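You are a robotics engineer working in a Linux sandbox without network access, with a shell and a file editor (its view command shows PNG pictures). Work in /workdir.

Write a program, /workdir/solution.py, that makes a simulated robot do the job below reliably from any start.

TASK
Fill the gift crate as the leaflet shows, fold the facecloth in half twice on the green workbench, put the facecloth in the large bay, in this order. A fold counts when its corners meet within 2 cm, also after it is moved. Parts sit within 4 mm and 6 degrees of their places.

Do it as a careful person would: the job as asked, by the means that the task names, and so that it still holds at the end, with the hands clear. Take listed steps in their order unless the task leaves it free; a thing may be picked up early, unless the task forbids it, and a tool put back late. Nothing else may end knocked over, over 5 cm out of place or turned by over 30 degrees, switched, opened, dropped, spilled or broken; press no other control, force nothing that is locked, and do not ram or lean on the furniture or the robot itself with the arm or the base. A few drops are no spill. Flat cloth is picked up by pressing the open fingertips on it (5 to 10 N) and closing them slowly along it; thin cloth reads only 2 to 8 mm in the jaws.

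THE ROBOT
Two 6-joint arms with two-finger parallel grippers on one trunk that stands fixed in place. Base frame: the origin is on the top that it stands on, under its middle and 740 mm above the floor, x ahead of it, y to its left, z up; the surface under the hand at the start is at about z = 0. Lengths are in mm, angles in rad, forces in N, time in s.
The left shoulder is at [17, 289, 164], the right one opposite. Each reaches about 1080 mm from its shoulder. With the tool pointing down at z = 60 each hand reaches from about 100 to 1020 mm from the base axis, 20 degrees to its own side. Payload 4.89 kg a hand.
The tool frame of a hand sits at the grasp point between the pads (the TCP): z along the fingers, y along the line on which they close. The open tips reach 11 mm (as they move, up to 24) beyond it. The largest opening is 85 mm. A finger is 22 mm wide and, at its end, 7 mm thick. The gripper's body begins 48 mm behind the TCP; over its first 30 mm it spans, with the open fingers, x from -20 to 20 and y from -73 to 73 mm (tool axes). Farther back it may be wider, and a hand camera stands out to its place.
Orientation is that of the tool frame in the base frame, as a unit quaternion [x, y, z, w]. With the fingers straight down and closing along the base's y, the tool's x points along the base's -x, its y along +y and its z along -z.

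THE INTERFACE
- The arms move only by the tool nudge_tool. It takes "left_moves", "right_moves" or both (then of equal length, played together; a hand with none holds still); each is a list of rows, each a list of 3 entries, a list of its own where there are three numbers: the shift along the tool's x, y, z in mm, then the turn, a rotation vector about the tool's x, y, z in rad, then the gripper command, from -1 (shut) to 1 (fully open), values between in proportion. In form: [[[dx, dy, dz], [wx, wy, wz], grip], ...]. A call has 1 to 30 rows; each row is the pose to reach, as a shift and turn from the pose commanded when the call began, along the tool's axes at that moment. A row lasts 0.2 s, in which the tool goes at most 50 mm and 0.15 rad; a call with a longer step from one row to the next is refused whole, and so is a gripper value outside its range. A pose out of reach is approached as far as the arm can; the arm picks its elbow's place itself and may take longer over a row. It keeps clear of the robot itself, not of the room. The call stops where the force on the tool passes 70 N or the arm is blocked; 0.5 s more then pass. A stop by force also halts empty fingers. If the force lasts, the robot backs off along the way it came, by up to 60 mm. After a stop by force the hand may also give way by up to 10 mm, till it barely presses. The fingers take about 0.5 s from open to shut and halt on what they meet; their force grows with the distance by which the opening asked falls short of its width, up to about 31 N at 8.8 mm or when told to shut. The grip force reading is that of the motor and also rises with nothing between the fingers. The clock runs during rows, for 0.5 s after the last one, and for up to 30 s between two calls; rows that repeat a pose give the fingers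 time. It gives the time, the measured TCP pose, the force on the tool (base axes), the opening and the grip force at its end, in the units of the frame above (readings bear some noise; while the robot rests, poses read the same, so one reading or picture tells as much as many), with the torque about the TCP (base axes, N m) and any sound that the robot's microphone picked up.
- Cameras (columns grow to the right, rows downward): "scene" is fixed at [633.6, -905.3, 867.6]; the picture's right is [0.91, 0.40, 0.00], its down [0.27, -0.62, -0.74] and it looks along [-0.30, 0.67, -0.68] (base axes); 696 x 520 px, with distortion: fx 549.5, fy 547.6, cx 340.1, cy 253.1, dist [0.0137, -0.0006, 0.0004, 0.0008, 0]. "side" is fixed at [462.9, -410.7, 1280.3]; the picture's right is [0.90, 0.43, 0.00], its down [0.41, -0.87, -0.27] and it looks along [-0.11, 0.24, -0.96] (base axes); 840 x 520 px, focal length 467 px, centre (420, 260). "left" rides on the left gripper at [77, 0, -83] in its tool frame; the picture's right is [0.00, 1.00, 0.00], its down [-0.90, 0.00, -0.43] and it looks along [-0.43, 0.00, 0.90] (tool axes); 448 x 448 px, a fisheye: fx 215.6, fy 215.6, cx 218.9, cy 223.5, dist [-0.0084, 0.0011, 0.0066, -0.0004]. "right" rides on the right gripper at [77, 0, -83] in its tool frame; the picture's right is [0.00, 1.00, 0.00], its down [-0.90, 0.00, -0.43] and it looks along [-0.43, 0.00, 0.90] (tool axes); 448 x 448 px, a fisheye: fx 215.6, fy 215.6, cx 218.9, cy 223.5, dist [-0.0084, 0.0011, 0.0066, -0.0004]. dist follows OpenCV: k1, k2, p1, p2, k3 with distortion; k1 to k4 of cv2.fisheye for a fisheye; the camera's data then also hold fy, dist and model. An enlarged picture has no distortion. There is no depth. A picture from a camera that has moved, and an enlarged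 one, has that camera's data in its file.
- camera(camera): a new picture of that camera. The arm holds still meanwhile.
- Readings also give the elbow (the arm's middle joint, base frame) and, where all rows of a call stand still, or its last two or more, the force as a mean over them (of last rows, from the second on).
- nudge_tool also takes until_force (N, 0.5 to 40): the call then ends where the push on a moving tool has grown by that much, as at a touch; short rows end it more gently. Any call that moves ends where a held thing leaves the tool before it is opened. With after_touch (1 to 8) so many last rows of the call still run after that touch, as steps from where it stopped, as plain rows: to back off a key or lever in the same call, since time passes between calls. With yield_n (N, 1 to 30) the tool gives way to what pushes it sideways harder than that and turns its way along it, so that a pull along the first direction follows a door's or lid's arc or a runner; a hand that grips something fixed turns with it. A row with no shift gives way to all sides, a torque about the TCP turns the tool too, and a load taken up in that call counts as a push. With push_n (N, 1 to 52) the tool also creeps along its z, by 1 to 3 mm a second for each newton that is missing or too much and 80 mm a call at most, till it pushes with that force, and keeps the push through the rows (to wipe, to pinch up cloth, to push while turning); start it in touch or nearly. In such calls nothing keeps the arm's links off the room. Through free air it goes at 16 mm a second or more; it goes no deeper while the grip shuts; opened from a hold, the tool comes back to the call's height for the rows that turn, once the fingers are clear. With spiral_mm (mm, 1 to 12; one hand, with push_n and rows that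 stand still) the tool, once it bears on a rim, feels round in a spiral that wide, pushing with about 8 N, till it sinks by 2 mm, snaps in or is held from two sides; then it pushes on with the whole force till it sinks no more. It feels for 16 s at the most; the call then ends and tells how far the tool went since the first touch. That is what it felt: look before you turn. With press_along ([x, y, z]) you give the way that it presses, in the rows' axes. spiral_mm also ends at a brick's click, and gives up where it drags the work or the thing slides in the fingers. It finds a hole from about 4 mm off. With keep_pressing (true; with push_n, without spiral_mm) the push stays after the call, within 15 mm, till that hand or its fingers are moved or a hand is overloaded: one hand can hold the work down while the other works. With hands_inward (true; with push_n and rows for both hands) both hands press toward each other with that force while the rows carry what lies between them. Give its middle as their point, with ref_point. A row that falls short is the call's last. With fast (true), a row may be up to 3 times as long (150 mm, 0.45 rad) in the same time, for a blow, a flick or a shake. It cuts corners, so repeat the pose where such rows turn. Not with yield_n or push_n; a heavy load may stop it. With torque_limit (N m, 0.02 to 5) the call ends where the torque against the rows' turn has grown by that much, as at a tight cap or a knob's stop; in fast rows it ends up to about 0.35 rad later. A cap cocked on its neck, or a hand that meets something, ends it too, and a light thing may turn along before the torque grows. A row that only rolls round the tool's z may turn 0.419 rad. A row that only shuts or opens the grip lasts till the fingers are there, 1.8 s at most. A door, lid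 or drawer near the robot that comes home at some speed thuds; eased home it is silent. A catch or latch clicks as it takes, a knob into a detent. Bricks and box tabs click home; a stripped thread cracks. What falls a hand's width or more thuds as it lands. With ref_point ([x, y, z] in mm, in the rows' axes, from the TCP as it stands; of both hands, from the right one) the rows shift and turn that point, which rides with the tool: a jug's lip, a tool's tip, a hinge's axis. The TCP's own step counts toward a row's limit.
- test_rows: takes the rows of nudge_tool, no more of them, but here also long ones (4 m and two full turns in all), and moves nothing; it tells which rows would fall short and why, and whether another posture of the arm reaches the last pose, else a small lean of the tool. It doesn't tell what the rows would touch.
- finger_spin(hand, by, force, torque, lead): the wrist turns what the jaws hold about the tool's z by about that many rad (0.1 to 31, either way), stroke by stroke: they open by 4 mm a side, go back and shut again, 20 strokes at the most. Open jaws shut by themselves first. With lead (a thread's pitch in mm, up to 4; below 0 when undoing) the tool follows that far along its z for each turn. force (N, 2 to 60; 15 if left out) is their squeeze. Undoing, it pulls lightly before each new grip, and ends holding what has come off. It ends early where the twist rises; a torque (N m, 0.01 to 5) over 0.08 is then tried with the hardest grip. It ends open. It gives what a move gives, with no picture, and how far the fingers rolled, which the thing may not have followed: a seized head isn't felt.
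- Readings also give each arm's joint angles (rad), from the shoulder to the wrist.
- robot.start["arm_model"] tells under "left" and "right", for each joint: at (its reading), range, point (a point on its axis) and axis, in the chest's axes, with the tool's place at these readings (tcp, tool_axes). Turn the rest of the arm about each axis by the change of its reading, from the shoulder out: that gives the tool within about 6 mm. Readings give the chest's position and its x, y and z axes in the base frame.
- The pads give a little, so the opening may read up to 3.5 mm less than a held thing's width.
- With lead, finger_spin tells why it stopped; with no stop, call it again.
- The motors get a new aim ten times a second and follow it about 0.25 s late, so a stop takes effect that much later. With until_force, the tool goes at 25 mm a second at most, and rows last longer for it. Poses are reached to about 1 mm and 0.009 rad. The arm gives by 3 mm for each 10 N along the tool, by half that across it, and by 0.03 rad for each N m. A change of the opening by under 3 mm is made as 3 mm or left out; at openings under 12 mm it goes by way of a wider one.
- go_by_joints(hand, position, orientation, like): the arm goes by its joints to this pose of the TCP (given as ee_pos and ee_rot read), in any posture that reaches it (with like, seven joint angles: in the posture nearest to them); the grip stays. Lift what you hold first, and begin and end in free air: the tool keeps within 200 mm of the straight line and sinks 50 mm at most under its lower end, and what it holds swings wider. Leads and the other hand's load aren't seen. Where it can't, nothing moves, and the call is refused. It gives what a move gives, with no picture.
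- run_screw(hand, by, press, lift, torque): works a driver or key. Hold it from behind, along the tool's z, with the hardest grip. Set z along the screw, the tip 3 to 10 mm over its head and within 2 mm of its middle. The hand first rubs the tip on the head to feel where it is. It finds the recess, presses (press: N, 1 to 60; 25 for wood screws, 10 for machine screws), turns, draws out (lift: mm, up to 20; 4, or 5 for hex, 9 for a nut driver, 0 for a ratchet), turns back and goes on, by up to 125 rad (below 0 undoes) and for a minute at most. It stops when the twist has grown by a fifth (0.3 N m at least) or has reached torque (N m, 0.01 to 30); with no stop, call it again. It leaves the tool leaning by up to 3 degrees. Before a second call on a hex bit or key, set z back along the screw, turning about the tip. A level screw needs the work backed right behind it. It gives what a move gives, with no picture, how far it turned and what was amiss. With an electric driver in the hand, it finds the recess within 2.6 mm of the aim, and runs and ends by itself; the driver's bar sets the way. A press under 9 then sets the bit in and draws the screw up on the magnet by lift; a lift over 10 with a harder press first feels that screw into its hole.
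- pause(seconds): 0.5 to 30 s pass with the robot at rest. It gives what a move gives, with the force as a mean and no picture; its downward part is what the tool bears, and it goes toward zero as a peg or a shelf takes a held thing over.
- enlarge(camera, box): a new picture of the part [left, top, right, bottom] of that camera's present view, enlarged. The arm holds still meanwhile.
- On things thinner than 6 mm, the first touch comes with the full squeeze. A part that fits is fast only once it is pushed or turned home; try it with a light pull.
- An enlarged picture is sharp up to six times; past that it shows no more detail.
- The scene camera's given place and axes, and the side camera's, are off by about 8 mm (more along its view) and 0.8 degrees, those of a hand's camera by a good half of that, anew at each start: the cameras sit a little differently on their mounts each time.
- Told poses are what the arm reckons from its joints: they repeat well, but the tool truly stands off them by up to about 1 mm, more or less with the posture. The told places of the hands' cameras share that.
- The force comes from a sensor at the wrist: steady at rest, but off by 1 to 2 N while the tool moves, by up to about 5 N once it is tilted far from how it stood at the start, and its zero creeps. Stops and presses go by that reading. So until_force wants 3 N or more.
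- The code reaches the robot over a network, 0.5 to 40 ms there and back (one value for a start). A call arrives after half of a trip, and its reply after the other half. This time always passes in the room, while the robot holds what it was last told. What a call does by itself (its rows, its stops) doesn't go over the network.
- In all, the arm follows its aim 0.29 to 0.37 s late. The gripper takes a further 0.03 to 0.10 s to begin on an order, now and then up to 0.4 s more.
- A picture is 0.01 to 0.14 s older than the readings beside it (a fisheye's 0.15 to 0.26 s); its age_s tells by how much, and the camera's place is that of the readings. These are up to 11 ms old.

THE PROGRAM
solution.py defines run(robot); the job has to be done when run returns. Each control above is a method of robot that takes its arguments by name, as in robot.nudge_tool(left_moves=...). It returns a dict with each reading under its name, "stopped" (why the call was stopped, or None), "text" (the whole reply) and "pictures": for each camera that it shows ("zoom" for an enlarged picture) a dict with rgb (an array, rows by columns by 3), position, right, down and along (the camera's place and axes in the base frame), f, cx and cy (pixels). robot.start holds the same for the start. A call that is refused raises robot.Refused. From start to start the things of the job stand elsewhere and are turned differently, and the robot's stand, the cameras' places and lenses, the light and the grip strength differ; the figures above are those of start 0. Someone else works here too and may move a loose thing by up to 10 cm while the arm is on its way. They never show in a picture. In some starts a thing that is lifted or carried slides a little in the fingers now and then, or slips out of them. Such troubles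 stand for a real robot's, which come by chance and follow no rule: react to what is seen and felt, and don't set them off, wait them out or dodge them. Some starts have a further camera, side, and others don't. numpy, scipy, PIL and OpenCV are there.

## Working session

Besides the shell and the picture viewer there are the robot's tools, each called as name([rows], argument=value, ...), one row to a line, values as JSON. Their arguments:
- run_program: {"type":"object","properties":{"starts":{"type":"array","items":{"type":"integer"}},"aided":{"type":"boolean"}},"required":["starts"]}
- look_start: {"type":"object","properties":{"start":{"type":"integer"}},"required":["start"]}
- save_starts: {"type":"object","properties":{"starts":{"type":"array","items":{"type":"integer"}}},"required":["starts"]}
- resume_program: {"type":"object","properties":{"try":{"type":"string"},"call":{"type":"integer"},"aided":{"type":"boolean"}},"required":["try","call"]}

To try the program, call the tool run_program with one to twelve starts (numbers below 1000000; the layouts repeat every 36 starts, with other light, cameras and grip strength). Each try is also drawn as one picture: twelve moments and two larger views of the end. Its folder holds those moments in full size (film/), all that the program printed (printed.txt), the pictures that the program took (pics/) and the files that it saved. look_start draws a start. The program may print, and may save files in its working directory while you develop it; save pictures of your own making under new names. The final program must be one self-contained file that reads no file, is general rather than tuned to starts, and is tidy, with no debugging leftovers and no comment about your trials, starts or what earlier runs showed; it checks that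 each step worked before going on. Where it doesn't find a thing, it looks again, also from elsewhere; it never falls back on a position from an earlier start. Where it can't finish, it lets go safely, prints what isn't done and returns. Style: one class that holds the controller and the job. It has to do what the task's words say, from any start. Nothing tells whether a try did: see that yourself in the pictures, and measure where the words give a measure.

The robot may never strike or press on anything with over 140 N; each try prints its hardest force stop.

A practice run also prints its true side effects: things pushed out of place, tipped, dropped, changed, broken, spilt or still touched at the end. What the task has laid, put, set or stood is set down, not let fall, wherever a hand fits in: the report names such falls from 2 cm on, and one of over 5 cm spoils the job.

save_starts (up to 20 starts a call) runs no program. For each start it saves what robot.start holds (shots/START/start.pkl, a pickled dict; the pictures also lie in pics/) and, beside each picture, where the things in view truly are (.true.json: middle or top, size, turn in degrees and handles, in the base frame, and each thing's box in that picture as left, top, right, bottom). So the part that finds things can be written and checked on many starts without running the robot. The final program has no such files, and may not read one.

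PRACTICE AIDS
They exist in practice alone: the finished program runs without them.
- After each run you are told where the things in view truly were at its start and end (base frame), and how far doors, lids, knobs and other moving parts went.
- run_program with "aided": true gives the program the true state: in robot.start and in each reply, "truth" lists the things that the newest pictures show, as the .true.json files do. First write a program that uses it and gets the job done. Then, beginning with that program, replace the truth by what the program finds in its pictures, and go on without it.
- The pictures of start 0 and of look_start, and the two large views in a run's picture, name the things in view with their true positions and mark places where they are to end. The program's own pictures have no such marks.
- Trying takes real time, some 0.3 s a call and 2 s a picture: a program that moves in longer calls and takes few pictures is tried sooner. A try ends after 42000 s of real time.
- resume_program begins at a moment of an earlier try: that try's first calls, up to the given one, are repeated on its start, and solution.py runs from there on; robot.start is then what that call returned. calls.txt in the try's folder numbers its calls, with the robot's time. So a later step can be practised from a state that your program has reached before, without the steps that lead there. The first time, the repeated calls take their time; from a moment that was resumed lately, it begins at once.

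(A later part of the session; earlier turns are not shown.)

run_program(starts=[20,27,61,21,10,16,18,28,31,36,38,1], aided=true)

```text
start 20: the program ran to its end; ended at 72 s after 44 calls; force stops 0; side effects: none; picture: runs/055_start20/film.png
truly, at the start (base frame, mm): pine gift crate middle [507.0, -56.0, 20.0], turned 91.0 degrees; long divider middle [500.0, -233.0, 26.0], turned 180.0 degrees; short divider middle [599.0, -290.0, 26.0], turned 90.0 degrees; short divider middle [533.0, -290.0, 26.0], turned 90.0 degrees; short divider middle [467.0, -290.0, 26.0], turned 90.0 degrees; short divider middle [401.0, -290.0, 26.0], turned 90.0 degrees; pink serum bottle middle [697.0, -359.0, 19.0], turned 92.0 degrees; teal toner flask middle [236.0, -476.0, 48.0], turned 33.0 degrees; orange sun lotion bottle middle [566.0, -494.0, 43.0], turned 138.0 degrees; purple night cream jar middle [434.0, -431.0, 36.0], turned 44.0 degrees; blue cleanser bottle middle [550.0, -360.0, 47.0], turned -180.0 degrees; facecloth middle [453.0, 341.0, 26.0], its own corners [[423.0, 279.0, 3.0], [501.0, 338.0, 3.0], [479.0, 498.0, 3.0], [408.0, 271.0, 3.0]], 28% lying open; green workbench top [300.0, 30.0, 0.0], turned 90.0 degrees; large bay top [534.0, -55.0, 5.0], turned 91.0 degrees; board of gift parts middle [500.0, -330.0, 8.0], turned 90.0 degrees
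truly, at the end (base frame, mm): pine gift crate middle [507.0, -56.0, 20.0], turned 91.0 degrees; long divider middle [500.0, -233.0, 26.0], turned 180.0 degrees; short divider middle [599.0, -290.0, 26.0], turned 90.0 degrees; short divider middle [533.0, -290.0, 26.0], turned 90.0 degrees; short divider middle [467.0, -290.0, 26.0], turned 90.0 degrees; short divider middle [401.0, -290.0, 26.0], turned 90.0 degrees; pink serum bottle middle [697.0, -359.0, 19.0], turned 92.0 degrees; teal toner flask middle [236.0, -476.0, 48.0], turned 33.0 degrees; orange sun lotion bottle middle [566.0, -494.0, 43.0], turned 138.0 degrees; purple night cream jar middle [434.0, -431.0, 36.0], turned 44.0 degrees; blue cleanser bottle middle [550.0, -360.0, 47.0], turned -180.0 degrees; facecloth middle [453.0, 341.0, 26.0], its own corners [[423.0, 279.0, 3.0], [501.0, 338.0, 3.0], [479.0, 498.0, 3.0], [408.0, 271.0, 3.0]], 28% lying open; green workbench top [300.0, 30.0, 0.0], turned 90.0 degrees; large bay top [534.0, -55.0, 5.0], turned 91.0 degrees; board of gift parts middle [500.0, -330.0, 8.0], turned 90.0 degrees

start 27: the program ran to its end; ended at 1631 s after 810 calls; force stops 0; side effects: none; picture: runs/055_start27/film.png
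truly, at the start (base frame, mm): pine gift crate middle [566.0, 8.0, 20.0], turned 79.0 degrees; long divider middle [550.0, -183.0, 26.0], turned 180.0 degrees; short divider middle [649.0, -240.0, 26.0], turned 90.0 degrees; short divider middle [583.0, -240.0, 26.0], turned 90.0 degrees; short divider middle [517.0, -240.0, 26.0], turned 90.0 degrees; short divider middle [451.0, -240.0, 26.0], turned 90.0 degrees; pink serum bottle middle [721.0, -348.0, 42.0], turned 18.0 degrees; teal toner flask middle [470.0, -387.0, 56.0], turned 104.0 degrees; orange sun lotion bottle middle [519.0, -299.0, 51.0], turned 103.0 degrees; purple night cream jar middle [637.0, -453.0, 28.0], turned 173.0 degrees; blue cleanser bottle middle [600.0, -310.0, 47.0], turned 180.0 degrees; facecloth middle [498.0, 372.0, 25.0], its own corners [[482.0, 307.0, 3.0], [551.0, 383.0, 3.0], [478.0, 514.0, 3.0], [460.0, 291.0, 3.0]], 29% lying open; green workbench top [350.0, 80.0, 0.0], turned 90.0 degrees; large bay top [593.0, 3.0, 5.0], turned 79.0 degrees; board of gift parts middle [550.0, -280.0, 8.0], turned 90.0 degrees
truly, at the end (base frame, mm): pine gift crate middle [565.0, 9.0, 20.0], turned 79.0 degrees; long divider middle [494.0, 23.0, 23.0], turned -101.0 degrees; short divider middle [456.0, -46.0, 23.0], turned -11.0 degrees; short divider middle [483.0, 101.0, 23.0], turned -11.0 degrees; short divider middle [474.0, 52.0, 23.0], turned -11.0 degrees; short divider middle [465.0, 3.0, 23.0], turned -11.0 degrees; pink serum bottle middle [452.0, -70.0, 47.0], turned 90.0 degrees; teal toner flask middle [461.0, -21.0, 53.0], turned -153.0 degrees; orange sun lotion bottle middle [470.0, 27.0, 48.0], turned -176.0 degrees; purple night cream jar middle [480.0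, 77.0, 33.0], turned -90.0 degrees; blue cleanser bottle middle [488.0, 127.0, 44.0], turned -116.0 degrees; facecloth middle [441.0, 385.0, 5.0], its own corners [[383.0, 230.0, 9.0], [377.0, 522.0, 9.0], [570.0, 541.0, 3.0], [583.0, 246.0, 4.0]], 83% lying open; green workbench top [350.0, 80.0, 0.0], turned 90.0 degrees; large bay top [591.0, 4.0, 5.0], turned 79.0 degrees; board of gift parts middle [551.0, -280.0, 8.0], turned 90.0 degrees

start 61: the program ran to its end; ended at 1004 s after 560 calls; force stops 0; side effects: none; picture: runs/055_start61/film.png
truly, at the start (base frame, mm): pine gift crate middle [511.0, -44.0, 20.0], turned 90.0 degrees; long divider middle [553.0, -515.0, 18.0], turned -19.0 degrees; short divider middle [599.0, -290.0, 26.0], turned 90.0 degrees; short divider middle [533.0, -290.0, 26.0], turned 90.0 degrees; short divider middle [467.0, -290.0, 26.0], turned 90.0 degrees; short divider middle [401.0, -290.0, 26.0], turned 90.0 degrees; pink serum bottle middle [322.0, -355.0, 42.0], turned -130.0 degrees; teal toner flask middle [253.0, -453.0, 48.0], turned -1.0 degrees; orange sun lotion bottle middle [673.0, -362.0, 43.0], turned -174.0 degrees; purple night cream jar middle [451.0, -419.0, 36.0], turned -63.0 degrees; blue cleanser bottle middle [550.0, -360.0, 47.0], turned 180.0 degrees; facecloth middle [423.0, 347.0, 24.0], its own corners [[392.0, 289.0, 7.0], [480.0, 341.0, 3.0], [455.0, 502.0, 3.0], [370.0, 283.0, 3.0]], 30% lying open; green workbench top [300.0, 30.0, 0.0], turned 90.0 degrees; large bay top [538.0, -44.0, 5.0], turned 90.0 degrees; board of gift parts middle [500.0, -330.0, 8.0], turned 90.0 degrees; gift set leaflet middle [189.0, -101.0, 133.0], turned 90.0 degrees
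truly, at the end (base frame, mm): pine gift crate middle [509.0, -43.0, 20.0], turned 90.0 degrees; long divider middle [438.0, -43.0, 23.0], turned 90.0 degrees; short divider middle [413.0, 32.0, 23.0], turned 180.0 degrees; short divider middle [413.0, -18.0, 23.0], turned -179.0 degrees; short divider middle [412.0, -68.0, 23.0], turned -180.0 degrees; short divider middle [412.0, -118.0, 23.0], turned -180.0 degrees; pink serum bottle middle [413.0, -144.0, 47.0], turned -22.0 degrees; teal toner flask middle [413.0, -95.0, 53.0], turned 135.0 degrees; orange sun lotion bottle middle [413.0, -44.0, 48.0], turned -86.0 degrees; purple night cream jar middle [412.0, 5.0, 33.0], turned 43.0 degrees; blue cleanser bottle middle [413.0, 56.0, 44.0], turned -91.0 degrees; facecloth middle [542.0, -41.0, 18.0], its own corners [[481.0, 44.0, 16.0], [482.0, 35.0, 13.0], [479.0, 32.0, 8.0], [476.0, 31.0, 29.0]], 27% lying open; green workbench top [300.0, 30.0, 0.0], turned 90.0 degrees; large bay top [536.0, -43.0, 5.0], turned 90.0 degrees; board of gift parts middle [501.0, -330.0, 8.0], turned 90.0 degrees

start 21: the program ran to its end; ended at 886 s after 517 calls; force stops 0; side effects: none; picture: runs/055_start21/film.png
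truly, at the start (base frame, mm): pine gift crate middle [496.0, -58.0, 20.0], turned 91.0 degrees; long divider middle [500.0, -233.0, 26.0], turned 180.0 degrees; short divider middle [599.0, -290.0, 26.0], turned 90.0 degrees; short divider middle [533.0, -290.0, 26.0], turned 90.0 degrees; short divider middle [467.0, -290.0, 26.0], turned 90.0 degrees; short divider middle [401.0, -290.0, 26.0], turned 90.0 degrees; pink serum bottle middle [395.0, -511.0, 42.0], turned -135.0 degrees; teal toner flask middle [310.0, -489.0, 48.0], turned -170.0 degrees; orange sun lotion bottle middle [610.0, -379.0, 51.0], turned -31.0 degrees; purple night cream jar middle [534.0, -520.0, 28.0], turned -1.0 degrees; blue cleanser bottle middle [550.0, -360.0, 47.0], turned -180.0 degrees; facecloth middle [412.0, 285.0, 25.0], its own corners [[384.0, 222.0, 6.0], [466.0, 284.0, 3.0], [430.0, 443.0, 3.0], [362.0, 217.0, 3.0]], 29% lying open; green workbench top [300.0, 30.0, 0.0], turned 90.0 degrees; large bay top [523.0, -57.0, 5.0], turned 91.0 degrees; board of gift parts middle [500.0, -330.0, 8.0], turned 90.0 degrees
truly, at the end (base frame, mm): pine gift crate middle [498.0, -61.0, 20.0], turned 91.0 degrees; long divider middle [426.0, -62.0, 23.0], turned -89.0 degrees; short divider middle [400.0, 12.0, 23.0], turned -179.0 degrees; short divider middle [401.0, -38.0, 23.0], turned 1.0 degrees; short divider middle [402.0, -88.0, 23.0], turned 1.0 degrees; short divider middle [402.0, -138.0, 23.0], turned -179.0 degrees; pink serum bottle middle [404.0, -161.0, 47.0], turned -6.0 degrees; teal toner flask middle [404.0, -112.0, 53.0], turned -34.0 degrees; orange sun lotion bottle middle [401.0, -63.0, 48.0], turned 60.0 degrees; purple night cream jar middle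 [401.0, -14.0, 33.0], turned 102.0 degrees; blue cleanser bottle middle [399.0, 36.0, 44.0], turned -99.0 degrees; facecloth middle [525.0, -56.0, 19.0], its own corners [[450.0, 13.0, 18.0], [457.0, 9.0, 13.0], [452.0, 7.0, 8.0], [458.0, 12.0, 34.0]], 25% lying open; green workbench top [300.0, 30.0, 0.0], turned 90.0 degrees; large bay top [525.0, -61.0, 5.0], turned 91.0 degrees; board of gift parts middle [503.0, -329.0, 8.0], turned 89.0 degrees

start 10: the program ran to its end; ended at 1230 s after 658 calls; force stops 0; side effects: none; picture: runs/055_start10/film.png
truly, at the start (base frame, mm): pine gift crate middle [568.0, -4.0, 20.0], turned 92.0 degrees; long divider middle [550.0, -183.0, 26.0], turned 180.0 degrees; short divider middle [649.0, -240.0, 26.0], turned 90.0 degrees; short divider middle [583.0, -240.0, 26.0], turned 90.0 degrees; short divider middle [517.0, -240.0, 26.0], turned 90.0 degrees; short divider middle [451.0, -240.0, 26.0], turned 90.0 degrees; pink serum bottle middle [309.0, -291.0, 42.0], turned -103.0 degrees; teal toner flask middle [353.0, -440.0, 48.0], turned -94.0 degrees; orange sun lotion bottle middle [530.0, -466.0, 20.0], turned 177.0 degrees; purple night cream jar middle [456.0, -443.0, 21.0], turned -1.0 degrees; blue cleanser bottle middle [600.0, -310.0, 47.0], turned 180.0 degrees; facecloth middle [581.0, 328.0, 23.0], its own corners [[520.0, 277.0, 3.0], [619.0, 304.0, 3.0], [641.0, 460.0, 3.0], [464.0, 312.0, 3.0]], 31% lying open; green workbench top [350.0, 80.0, 0.0], turned 90.0 degrees; large bay top [595.0, -3.0, 5.0], turned 92.0 degrees; board of gift parts middle [550.0, -280.0, 8.0], turned 90.0 degrees; gift set leaflet middle [227.0, -20.0, 133.0], turned 71.0 degrees
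truly, at the end (base frame, mm): pine gift crate middle [566.0, -2.0, 20.0], turned 92.0 degrees; long divider middle [495.0, -5.0, 23.0], turned -88.0 degrees; short divider middle [467.0, 69.0, 23.0], turned 0.0 degrees; short divider middle [469.0, 19.0, 23.0], turned 1.0 degrees; short divider middle [471.0, -80.0, 23.0], turned 1.0 degrees; short divider middle [470.0, -30.0, 23.0], turned 1.0 degrees; pink serum bottle middle [472.0, -106.0, 47.0], turned -13.0 degrees; teal toner flask middle [470.0, -54.0, 53.0], turned 40.0 degrees; orange sun lotion bottle middle [470.0, -4.0, 48.0], turned 142.0 degrees; purple night cream jar middle [468.0, 45.0, 33.0], turned -77.0 degrees; blue cleanser bottle middle [467.0, 94.0, 44.0], turned -83.0 degrees; facecloth middle [596.0, 9.0, 19.0], its own corners [[527.0, 77.0, 20.0], [525.0, 76.0, 14.0], [522.0, 76.0, 8.0], [530.0, 79.0, 31.0]], 25% lying open; green workbench top [350.0, 80.0, 0.0], turned 90.0 degrees; large bay top [593.0, -2.0, 5.0], turned 92.0 degrees; board of gift parts middle [554.0, -281.0, 8.0], turned 89.0 degrees

start 16: the program ran to its end; ended at 1673 s after 844 calls; force stops 0; side effects: none; picture: runs/055_start16/film.png
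truly, at the start (base frame, mm): pine gift crate middle [566.0, -22.0, 20.0], turned 88.0 degrees; long divider middle [550.0, -183.0, 26.0], turned 180.0 degrees; short divider middle [649.0, -240.0, 26.0], turned 90.0 degrees; short divider middle [583.0, -240.0, 26.0], turned 90.0 degrees; short divider middle [517.0, -240.0, 26.0], turned 90.0 degrees; short divider middle [451.0, -240.0, 26.0], turned 90.0 degrees; pink serum bottle middle [370.0, -257.0, 42.0], turned 1.0 degrees; teal toner flask middle [490.0, -375.0, 56.0], turned -71.0 degrees; orange sun lotion bottle middle [652.0, -451.0, 43.0], turned 91.0 degrees; purple night cream jar middle [591.0, -465.0, 28.0], turned 105.0 degrees; blue cleanser bottle middle [600.0, -310.0, 47.0], turned 180.0 degrees; facecloth middle [577.0, 327.0, 25.0], its own corners [[524.0, 279.0, 3.0], [619.0, 303.0, 3.0], [660.0, 452.0, 3.0], [509.0, 289.0, 3.0]], 28% lying open; green workbench top [350.0, 80.0, 0.0], turned 90.0 degrees; large bay top [593.0, -23.0, 5.0], turned 88.0 degrees; board of gift parts middle [550.0, -280.0, 8.0], turned 90.0 degrees; gift set leaflet middle [225.0, -65.0, 133.0], turned 86.0 degrees
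truly, at the end (base frame, mm): pine gift crate middle [570.0, -19.0, 20.0], turned 88.0 degrees; long divider middle [499.0, -16.0, 23.0], turned -92.0 degrees; short divider middle [475.0, 10.0, 23.0], turned -2.0 degrees; short divider middle [472.0, -40.0, 23.0], turned 178.0 degrees; short divider middle [470.0, -91.0, 23.0], turned -2.0 degrees; short divider middle [476.0, 60.0, 23.0], turned -2.0 degrees; pink serum bottle middle [471.0, -116.0, 47.0], turned 88.0 degrees; teal toner flask middle [473.0, -65.0, 53.0], turned 32.0 degrees; orange sun lotion bottle middle [473.0, -16.0, 48.0], turned -173.0 degrees; purple night cream jar middle [476.0, 35.0, 33.0], turned -149.0 degrees; blue cleanser bottle middle [477.0, 84.0, 44.0], turned -86.0 degrees; facecloth middle [440.0, 299.0, 7.0], its own corners [[277.0, 288.0, 18.0], [278.0, 281.0, 3.0], [543.0, 189.0, 19.0], [549.0, 186.0, 32.0]], 50% lying open; green workbench top [350.0, 80.0, 0.0], turned 90.0 degrees; large bay top [597.0, -20.0, 5.0], turned 88.0 degrees; board of gift parts middle [553.0, -280.0, 8.0], turned 90.0 degrees

start 18: the program ran to its end; ended at 982 s after 543 calls; force stops 0; side effects: none; picture: runs/055_start18/film.png
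truly, at the start (base frame, mm): pine gift crate middle [561.0, 7.0, 20.0], turned 95.0 degrees; long divider middle [550.0, -183.0, 26.0], turned 180.0 degrees; short divider middle [649.0, -240.0, 26.0], turned 90.0 degrees; short divider middle [583.0, -240.0, 26.0], turned 90.0 degrees; short divider middle [517.0, -240.0, 26.0], turned 90.0 degrees; short divider middle [451.0, -240.0, 26.0], turned 90.0 degrees; pink serum bottle middle [706.0, -240.0, 42.0], turned 46.0 degrees; teal toner flask middle [349.0, -435.0, 48.0], turned -169.0 degrees; orange sun lotion bottle middle [506.0, -462.0, 43.0], turned -22.0 degrees; purple night cream jar middle [358.0, -295.0, 21.0], turned 96.0 degrees; blue cleanser bottle middle [600.0, -310.0, 47.0], turned -180.0 degrees; facecloth middle [562.0, 362.0, 26.0], its own corners [[509.0, 313.0, 3.0], [613.0, 340.0, 3.0], [627.0, 498.0, 3.0], [462.0, 320.0, 5.0]], 30% lying open; green workbench top [350.0, 80.0, 0.0], turned 90.0 degrees; large bay top [588.0, 9.0, 5.0], turned 95.0 degrees; board of gift parts middle [550.0, -280.0, 8.0], turned 90.0 degrees; gift set leaflet middle [236.0, -32.0, 133.0], turned 96.0 degrees
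truly, at the end (base frame, mm): pine gift crate middle [562.0, 6.0, 20.0], turned 95.0 degrees; long divider middle [491.0, 1.0, 23.0], turned -85.0 degrees; short divider middle [460.0, 73.0, 23.0], turned 5.0 degrees; short divider middle [463.0, 23.0, 23.0], turned -175.0 degrees; short divider middle [468.0, -27.0, 23.0], turned 5.0 degrees; short divider middle [472.0, -76.0, 23.0], turned 5.0 degrees; pink serum bottle middle [475.0, -101.0, 47.0], turned 138.0 degrees; teal toner flask middle [471.0, -51.0, 53.0], turned -31.0 degrees; orange sun lotion bottle middle [466.0, -2.0, 48.0], turned 100.0 degrees; purple night cream jar middle [462.0, 49.0, 33.0], turned -23.0 degrees; blue cleanser bottle middle [460.0, 100.0, 44.0], turned -82.0 degrees; facecloth middle [588.0, 13.0, 17.0], its own corners [[513.0, 65.0, 25.0], [502.0, 76.0, 8.0], [516.0, 75.0, 14.0], [511.0, 76.0, 19.0]], 27% lying open; green workbench top [350.0, 80.0, 0.0], turned 90.0 degrees; large bay top [589.0, 8.0, 5.0], turned 95.0 degrees

start 28: the program ran to its end; ended at 768 s after 418 calls; force stops 0; side effects: none; picture: runs/055_start28/film.png
truly, at the start (base frame, mm): pine gift crate middle [540.0, -10.0, 20.0], turned 90.0 degrees; long divider middle [550.0, -183.0, 26.0], turned 180.0 degrees; short divider middle [649.0, -240.0, 26.0], turned 90.0 degrees; short divider middle [583.0, -240.0, 26.0], turned 90.0 degrees; short divider middle [517.0, -240.0, 26.0], turned 90.0 degrees; short divider middle [451.0, -240.0, 26.0], turned 90.0 degrees; pink serum bottle middle [724.0, -372.0, 42.0], turned -32.0 degrees; teal toner flask middle [667.0, -456.0, 48.0], turned -155.0 degrees; orange sun lotion bottle middle [485.0, -459.0, 43.0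], turned 179.0 degrees; purple night cream jar middle [722.0, -284.0, 28.0], turned 94.0 degrees; blue cleanser bottle middle [600.0, -310.0, 47.0], turned -180.0 degrees; facecloth middle [447.0, 305.0, 25.0], its own corners [[413.0, 245.0, 3.0], [497.0, 300.0, 3.0], [476.0, 459.0, 3.0], [398.0, 242.0, 3.0]], 29% lying open; green workbench top [350.0, 80.0, 0.0], turned 90.0 degrees; large bay top [567.0, -10.0, 5.0], turned 90.0 degrees; board of gift parts middle [550.0, -280.0, 8.0], turned 90.0 degrees; gift set leaflet middle [232.0, -50.0, 133.0], turned 81.0 degrees
truly, at the end (base frame, mm): pine gift crate middle [539.0, -9.0, 20.0], turned 90.0 degrees; long divider middle [468.0, -9.0, 23.0], turned -90.0 degrees; short divider middle [443.0, 16.0, 23.0], turned 0.0 degrees; short divider middle [571.0, -195.0, 10.0], turned 107.0 degrees; short divider middle [443.0, -84.0, 23.0], turned 0.0 degrees; short divider middle [443.0, -34.0, 23.0], turned -1.0 degrees; pink serum bottle middle [724.0, -372.0, 42.0], turned -32.0 degrees; teal toner flask middle [667.0, -456.0, 48.0], turned -155.0 degrees; orange sun lotion bottle middle [485.0, -459.0, 43.0], turned 179.0 degrees; purple night cream jar middle [722.0, -284.0, 28.0], turned 94.0 degrees; blue cleanser bottle middle [599.0, -311.0, 47.0], turned -180.0 degrees; facecloth middle [569.0, 9.0, 19.0], its own corners [[500.0, 75.0, 20.0], [499.0, 74.0, 14.0], [494.0, 88.0, 8.0], [502.0, 70.0, 34.0]], 25% lying open; green workbench top [350.0, 80.0, 0.0], turned 90.0 degrees; large bay top [566.0, -9.0, 5.0], turned 90.0 degrees; board of gift parts middle [549.0, -281.0, 8.0], turned 90.0 degrees

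start 31: the program ran to its end; ended at 987 s after 606 calls; force stops 0; side effects: none; picture: runs/055_start31/film.png
truly, at the start (base frame, mm): pine gift crate middle [571.0, 11.0, 20.0], turned 82.0 degrees; long divider middle [550.0, -183.0, 26.0], turned 180.0 degrees; short divider middle [649.0, -240.0, 26.0], turned 90.0 degrees; short divider middle [583.0, -240.0, 26.0], turned 90.0 degrees; short divider middle [517.0, -240.0, 26.0], turned 90.0 degrees; short divider middle [451.0, -240.0, 26.0], turned 90.0 degrees; pink serum bottle middle [706.0, -391.0, 42.0], turned 135.0 degrees; teal toner flask middle [597.0, -437.0, 48.0], turned -27.0 degrees; orange sun lotion bottle middle [508.0, -443.0, 43.0], turned -79.0 degrees; purple night cream jar middle [725.0, -292.0, 28.0], turned -6.0 degrees; blue cleanser bottle middle [600.0, -310.0, 47.0], turned 180.0 degrees; facecloth middle [502.0, 409.0, 24.0], its own corners [[473.0, 341.0, 3.0], [555.0, 406.0, 3.0], [519.0, 557.0, 3.0], [439.0, 332.0, 5.0]], 29% lying open; green workbench top [350.0, 80.0, 0.0], turned 90.0 degrees; large bay top [597.0, 8.0, 5.0], turned 82.0 degrees; board of gift parts middle [550.0, -280.0, 8.0], turned 90.0 degrees; gift set leaflet middle [217.0, -9.0, 133.0], turned 83.0 degrees
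truly, at the end (base frame, mm): pine gift crate middle [571.0, 11.0, 20.0], turned 82.0 degrees; long divider middle [500.0, 20.0, 23.0], turned -98.0 degrees; short divider middle [486.0, 98.0, 23.0], turned -7.0 degrees; short divider middle [471.0, -1.0, 23.0], turned -8.0 degrees; short divider middle [465.0, -51.0, 23.0], turned -7.0 degrees; pink serum bottle middle [463.0, -76.0, 47.0], turned -149.0 degrees; teal toner flask middle [470.0, -26.0, 53.0], turned 79.0 degrees; orange sun lotion bottle middle [476.0, 24.0, 48.0], turned 32.0 degrees; purple night cream jar middle [484.0, 72.0, 33.0], turned 76.0 degrees; blue cleanser bottle middle [488.0, 122.0, 44.0], turned -100.0 degrees; facecloth middle [606.0, 19.0, 19.0], its own corners [[549.0, 96.0, 18.0], [546.0, 93.0, 14.0], [542.0, 106.0, 8.0], [550.0, 91.0, 30.0]], 25% lying open; green workbench top [350.0, 80.0, 0.0], turned 90.0 degrees; large bay top [598.0, 7.0, 5.0], turned 82.0 degrees; board of gift parts middle [547.0, -280.0, 8.0], turned 90.0 degrees

start 36: the program ran to its end; ended at 628 s after 405 calls; force stops 0; side effects: none; picture: runs/055_start36/film.png
truly, at the start (base frame, mm): pine gift crate middle [515.0, -50.0, 20.0], turned 90.0 degrees; long divider middle [558.0, -242.0, 26.0], turned -179.0 degrees; short divider middle [599.0, -290.0, 26.0], turned 90.0 degrees; short divider middle [533.0, -290.0, 26.0], turned 90.0 degrees; short divider middle [467.0, -290.0, 26.0], turned 90.0 degrees; short divider middle [401.0, -290.0, 26.0], turned 90.0 degrees; pink serum bottle middle [607.0, -397.0, 50.0], turned -24.0 degrees; teal toner flask middle [308.0, -471.0, 48.0], turned 42.0 degrees; orange sun lotion bottle middle [299.0, -379.0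, 43.0], turned -149.0 degrees; purple night cream jar middle [397.0, -500.0, 21.0], turned -3.0 degrees; blue cleanser bottle middle [550.0, -360.0, 47.0], turned 180.0 degrees; facecloth middle [432.0, 234.0, 25.0], its own corners [[378.0, 186.0, 3.0], [482.0, 209.0, 3.0], [506.0, 363.0, 3.0], [335.0, 197.0, 4.0]], 29% lying open; green workbench top [300.0, 30.0, 0.0], turned 90.0 degrees; large bay top [542.0, -50.0, 5.0], turned 90.0 degrees; board of gift parts middle [500.0, -330.0, 8.0], turned 90.0 degrees; gift set leaflet middle [212.0, -105.0, 133.0], turned 80.0 degrees
truly, at the end (base frame, mm): pine gift crate middle [527.0, -53.0, 20.0], turned 88.0 degrees; long divider middle [455.0, -51.0, 23.0], turned -92.0 degrees; short divider middle [433.0, 25.0, 23.0], turned 178.0 degrees; short divider middle [431.0, -25.0, 23.0], turned -2.0 degrees; short divider middle [429.0, -75.0, 23.0], turned -2.0 degrees; short divider middle [427.0, -125.0, 23.0], turned 178.0 degrees; pink serum bottle middle [426.0, -149.0, 47.0], turned 70.0 degrees; teal toner flask middle [426.0, -98.0, 53.0], turned 179.0 degrees; orange sun lotion bottle middle [430.0, -50.0, 48.0], turned -40.0 degrees; purple night cream jar middle [432.0, -1.0, 33.0], turned -83.0 degrees; blue cleanser bottle middle [431.0, 50.0, 44.0], turned -66.0 degrees; facecloth middle [431.0, 233.0, 25.0], its own corners [[378.0, 186.0, 3.0], [482.0, 209.0, 3.0], [506.0, 363.0, 3.0], [336.0, 195.0, 3.0]], 30% lying open; green workbench top [300.0, 30.0, 0.0], turned 90.0 degrees; large bay top [554.0, -54.0, 5.0], turned 88.0 degrees; gift set leaflet middle [204.0, -105.0, 133.0], turned 80.0 degrees; board of gift parts middle [501.0, -330.0, 8.0], turned 90.0 degrees

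start 38: the program ran to its end; ended at 504 s after 325 calls; force stops 0; side effects: none; picture: runs/055_start38/film.png
truly, at the start (base frame, mm): pine gift crate middle [516.0, -31.0, 20.0], turned 78.0 degrees; long divider middle [500.0, -233.0, 26.0], turned 180.0 degrees; short divider middle [599.0, -290.0, 26.0], turned 90.0 degrees; short divider middle [533.0, -290.0, 26.0], turned 90.0 degrees; short divider middle [467.0, -290.0, 26.0], turned 90.0 degrees; short divider middle [401.0, -290.0, 26.0], turned 90.0 degrees; pink serum bottle middle [299.0, -336.0, 19.0], turned 94.0 degrees; teal toner flask middle [572.0, -514.0, 48.0], turned 75.0 degrees; orange sun lotion bottle middle [667.0, -449.0, 43.0], turned 83.0 degrees; purple night cream jar middle [572.0, -428.0, 36.0], turned -107.0 degrees; blue cleanser bottle middle [550.0, -360.0, 47.0], turned -180.0 degrees; facecloth middle [513.0, 338.0, 25.0], its own corners [[485.0, 275.0, 6.0], [567.0, 337.0, 3.0], [532.0, 495.0, 3.0], [461.0, 271.0, 3.0]], 29% lying open; green workbench top [300.0, 30.0, 0.0], turned 90.0 degrees; large bay top [542.0, -37.0, 5.0], turned 78.0 degrees; board of gift parts middle [500.0, -330.0, 8.0], turned 90.0 degrees; gift set leaflet middle [189.0, -76.0, 133.0], turned 82.0 degrees
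truly, at the end (base frame, mm): pine gift crate middle [515.0, -29.0, 20.0], turned 77.0 degrees; long divider middle [445.0, -14.0, 23.0], turned -103.0 degrees; short divider middle [426.0, 16.0, 23.0], turned 167.0 degrees; short divider middle [415.0, -32.0, 23.0], turned -13.0 degrees; short divider middle [404.0, -81.0, 23.0], turned 167.0 degrees; short divider middle [432.0, -272.0, 10.0], turned 9.0 degrees; pink serum bottle middle [299.0, -336.0, 19.0], turned 94.0 degrees; teal toner flask middle [572.0, -514.0, 48.0], turned 75.0 degrees; orange sun lotion bottle middle [667.0, -449.0, 43.0], turned 83.0 degrees; purple night cream jar middle [573.0, -428.0, 36.0], turned -107.0 degrees; blue cleanser bottle middle [551.0, -360.0, 47.0], turned 180.0 degrees; facecloth middle [513.0, 338.0, 25.0], its own corners [[485.0, 275.0, 6.0], [567.0, 337.0, 3.0], [532.0, 495.0, 3.0], [461.0, 271.0, 3.0]], 29% lying open; green workbench top [300.0, 30.0, 0.0], turned 90.0 degrees; large bay top [541.0, -35.0, 5.0], turned 77.0 degrees; gift set leaflet middle [189.0, -80.0, 133.0], turned 82.0 degrees; board of gift parts middle [502.0, -330.0, 8.0], turned 90.0 degrees

start 1: the program ran to its end; ended at 1142 s after 598 calls; force stops 0; side effects: none; picture: runs/055_start1/film.png
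truly, at the start (base frame, mm): pine gift crate middle [558.0, 6.0, 20.0], turned 95.0 degrees; long divider middle [550.0, -183.0, 26.0], turned 180.0 degrees; short divider middle [649.0, -240.0, 26.0], turned 90.0 degrees; short divider middle [583.0, -240.0, 26.0], turned 90.0 degrees; short divider middle [517.0, -240.0, 26.0], turned 90.0 degrees; short divider middle [451.0, -240.0, 26.0], turned 90.0 degrees; pink serum bottle middle [649.0, -472.0, 42.0], turned 16.0 degrees; teal toner flask middle [743.0, -223.0, 48.0], turned -59.0 degrees; orange sun lotion bottle middle [569.0, -469.0, 20.0], turned 175.0 degrees; purple night cream jar middle [413.0, -454.0, 28.0], turned -86.0 degrees; blue cleanser bottle middle [600.0, -310.0, 47.0], turned -180.0 degrees; facecloth middle [524.0, 361.0, 23.0], its own corners [[501.0, 292.0, 3.0], [581.0, 358.0, 3.0], [535.0, 511.0, 3.0], [458.0, 282.0, 3.0]], 30% lying open; green workbench top [350.0, 80.0, 0.0], turned 90.0 degrees; large bay top [585.0, 8.0, 5.0], turned 95.0 degrees; board of gift parts middle [550.0, -280.0, 8.0], turned 90.0 degrees; gift set leaflet middle [236.0, -42.0, 133.0], turned 76.0 degrees
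truly, at the end (base frame, mm): pine gift crate middle [560.0, 6.0, 20.0], turned 95.0 degrees; long divider middle [488.0, 0.0, 23.0], turned -85.0 degrees; short divider middle [457.0, 73.0, 23.0], turned 5.0 degrees; short divider middle [462.0, 23.0, 23.0], turned 5.0 degrees; short divider middle [466.0, -27.0, 23.0], turned 4.0 degrees; short divider middle [470.0, -77.0, 23.0], turned 5.0 degrees; pink serum bottle middle [473.0, -101.0, 47.0], turned 143.0 degrees; teal toner flask middle [469.0, -52.0, 53.0], turned 43.0 degrees; orange sun lotion bottle middle [464.0, -1.0, 48.0], turned 104.0 degrees; purple night cream jar middle [460.0, 48.0, 33.0], turned 31.0 degrees; blue cleanser bottle middle [455.0, 98.0, 44.0], turned 48.0 degrees; facecloth middle [592.0, 21.0, 18.0], its own corners [[514.0, 88.0, 8.0], [516.0, 90.0, 15.0], [517.0, 87.0, 20.0], [519.0, 78.0, 32.0]], 26% lying open; green workbench top [350.0, 80.0, 0.0], turned 90.0 degrees; large bay top [587.0, 8.0, 5.0], turned 95.0 degrees; board of gift parts middle [550.0, -280.0, 8.0], turned 90.0 degrees
```

```bash
cd /workdir; ls; wc -l parts/*.py; ls runs | tail -15; for s in 20 38 28 36; do echo "=== $s"; grep -E "PRINT|SOUND|STAGE" runs/055_start$s/log.txt | cut -c1-220 | tail -25; done
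```

```text
__pycache__
exp
parts
parts_053
parts_054
pics
runs
shots
solution.py
start0
tools
view
    91 parts/00_head.py
   350 parts/10_motion.py
   117 parts/20_camera.py
   175 parts/25_fit.py
   160 parts/27_find.py
   166 parts/30_scene.py
   509 parts/35_parts.py
   708 parts/40_cloth.py
    62 parts/90_job.py
     4 parts/99_run.py
  2342 total
054_start30
054_start37
054_start61
055_start1
055_start10
055_start16
055_start18
055_start20
055_start21
055_start27
055_start28
055_start31
055_start36
055_start38
055_start61
=== 20
PRINT Stopped: the left camera could not be checked against the crate Traceback (most recent call last):
PRINT Not done: fill the crate; fold the facecloth and put it in the large bay
=== 38
SOUND 92 heard: thud
PRINT Trying again: the right arm was stopped: stopped in row 7 (right hand): the held thing left the tool; the commanded pose is now the measured one
PRINT Trying again: the short divider is not seen in its place
PRINT Trying again: the fingers met something on their way to the short divider
PRINT Trying again: the fingers met something on their way to the short divider
PRINT Trying again: the fingers met something on their way to the short divider
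PRINT Trying again: the fingers met something on their way to the short divider
PRINT Trying again: the fingers met something on their way to the short divider
PRINT Trying again: the fingers met something on their way to the short divider
PRINT Trying again: the fingers met something on their way to the short divider
PRINT Trying again: the fingers met something on their way to the short divider
PRINT Trying again: the fingers met something on their way to the short divider
PRINT Trying again: the fingers met something on their way to the short divider
PRINT Trying again: the fingers met something on their way to the short divider
PRINT Trying again: the fingers met something on their way to the short divider
PRINT Stopped: there is no room on the bench to fold the facecloth Traceback (most recent call last):
PRINT Not done: fold the facecloth and put it in the large bay
=== 28
PRINT Trying again: the right arm was stopped: stopped in row 14 (right hand): the held thing left the tool; the commanded pose is now the measured one
SOUND 151 heard: thud
PRINT Trying again: the right arm was stopped: stopped in row 6 (right hand): the held thing left the tool; the commanded pose is now the measured one
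PRINT Trying again: the short divider is not seen in its place
PRINT Trying again: the fingers met something on their way to the short divider
PRINT Trying again: the fingers met something on their way to the short divider
PRINT Trying again: the fingers met something on their way to the short divider
PRINT Trying again: the fingers met something on their way to the short divider
PRINT Trying again: the fingers met something on their way to the short divider
PRINT Trying again: the fingers met something on their way to the short divider
PRINT Trying again: the fingers met something on their way to the short divider
PRINT Trying again: the fingers met something on their way to the short divider
PRINT Trying again: the fingers met something on their way to the short divider
PRINT Trying again: the fingers met something on their way to the short divider
PRINT Trying again: the fingers met something on their way to the short divider
PRINT Trying again: the fingers met something on their way to the short divider
STAGE spread 313
STAGE fold1 328
STAGE fold2 356
STAGE back 368
STAGE fold2 375
STAGE away 395
PRINT The job is done.
=== 36
PRINT Stopped: the left arm was stopped: it cannot get there Traceback (most recent call last):
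PRINT Not done: fold the facecloth and put it in the large bay
```

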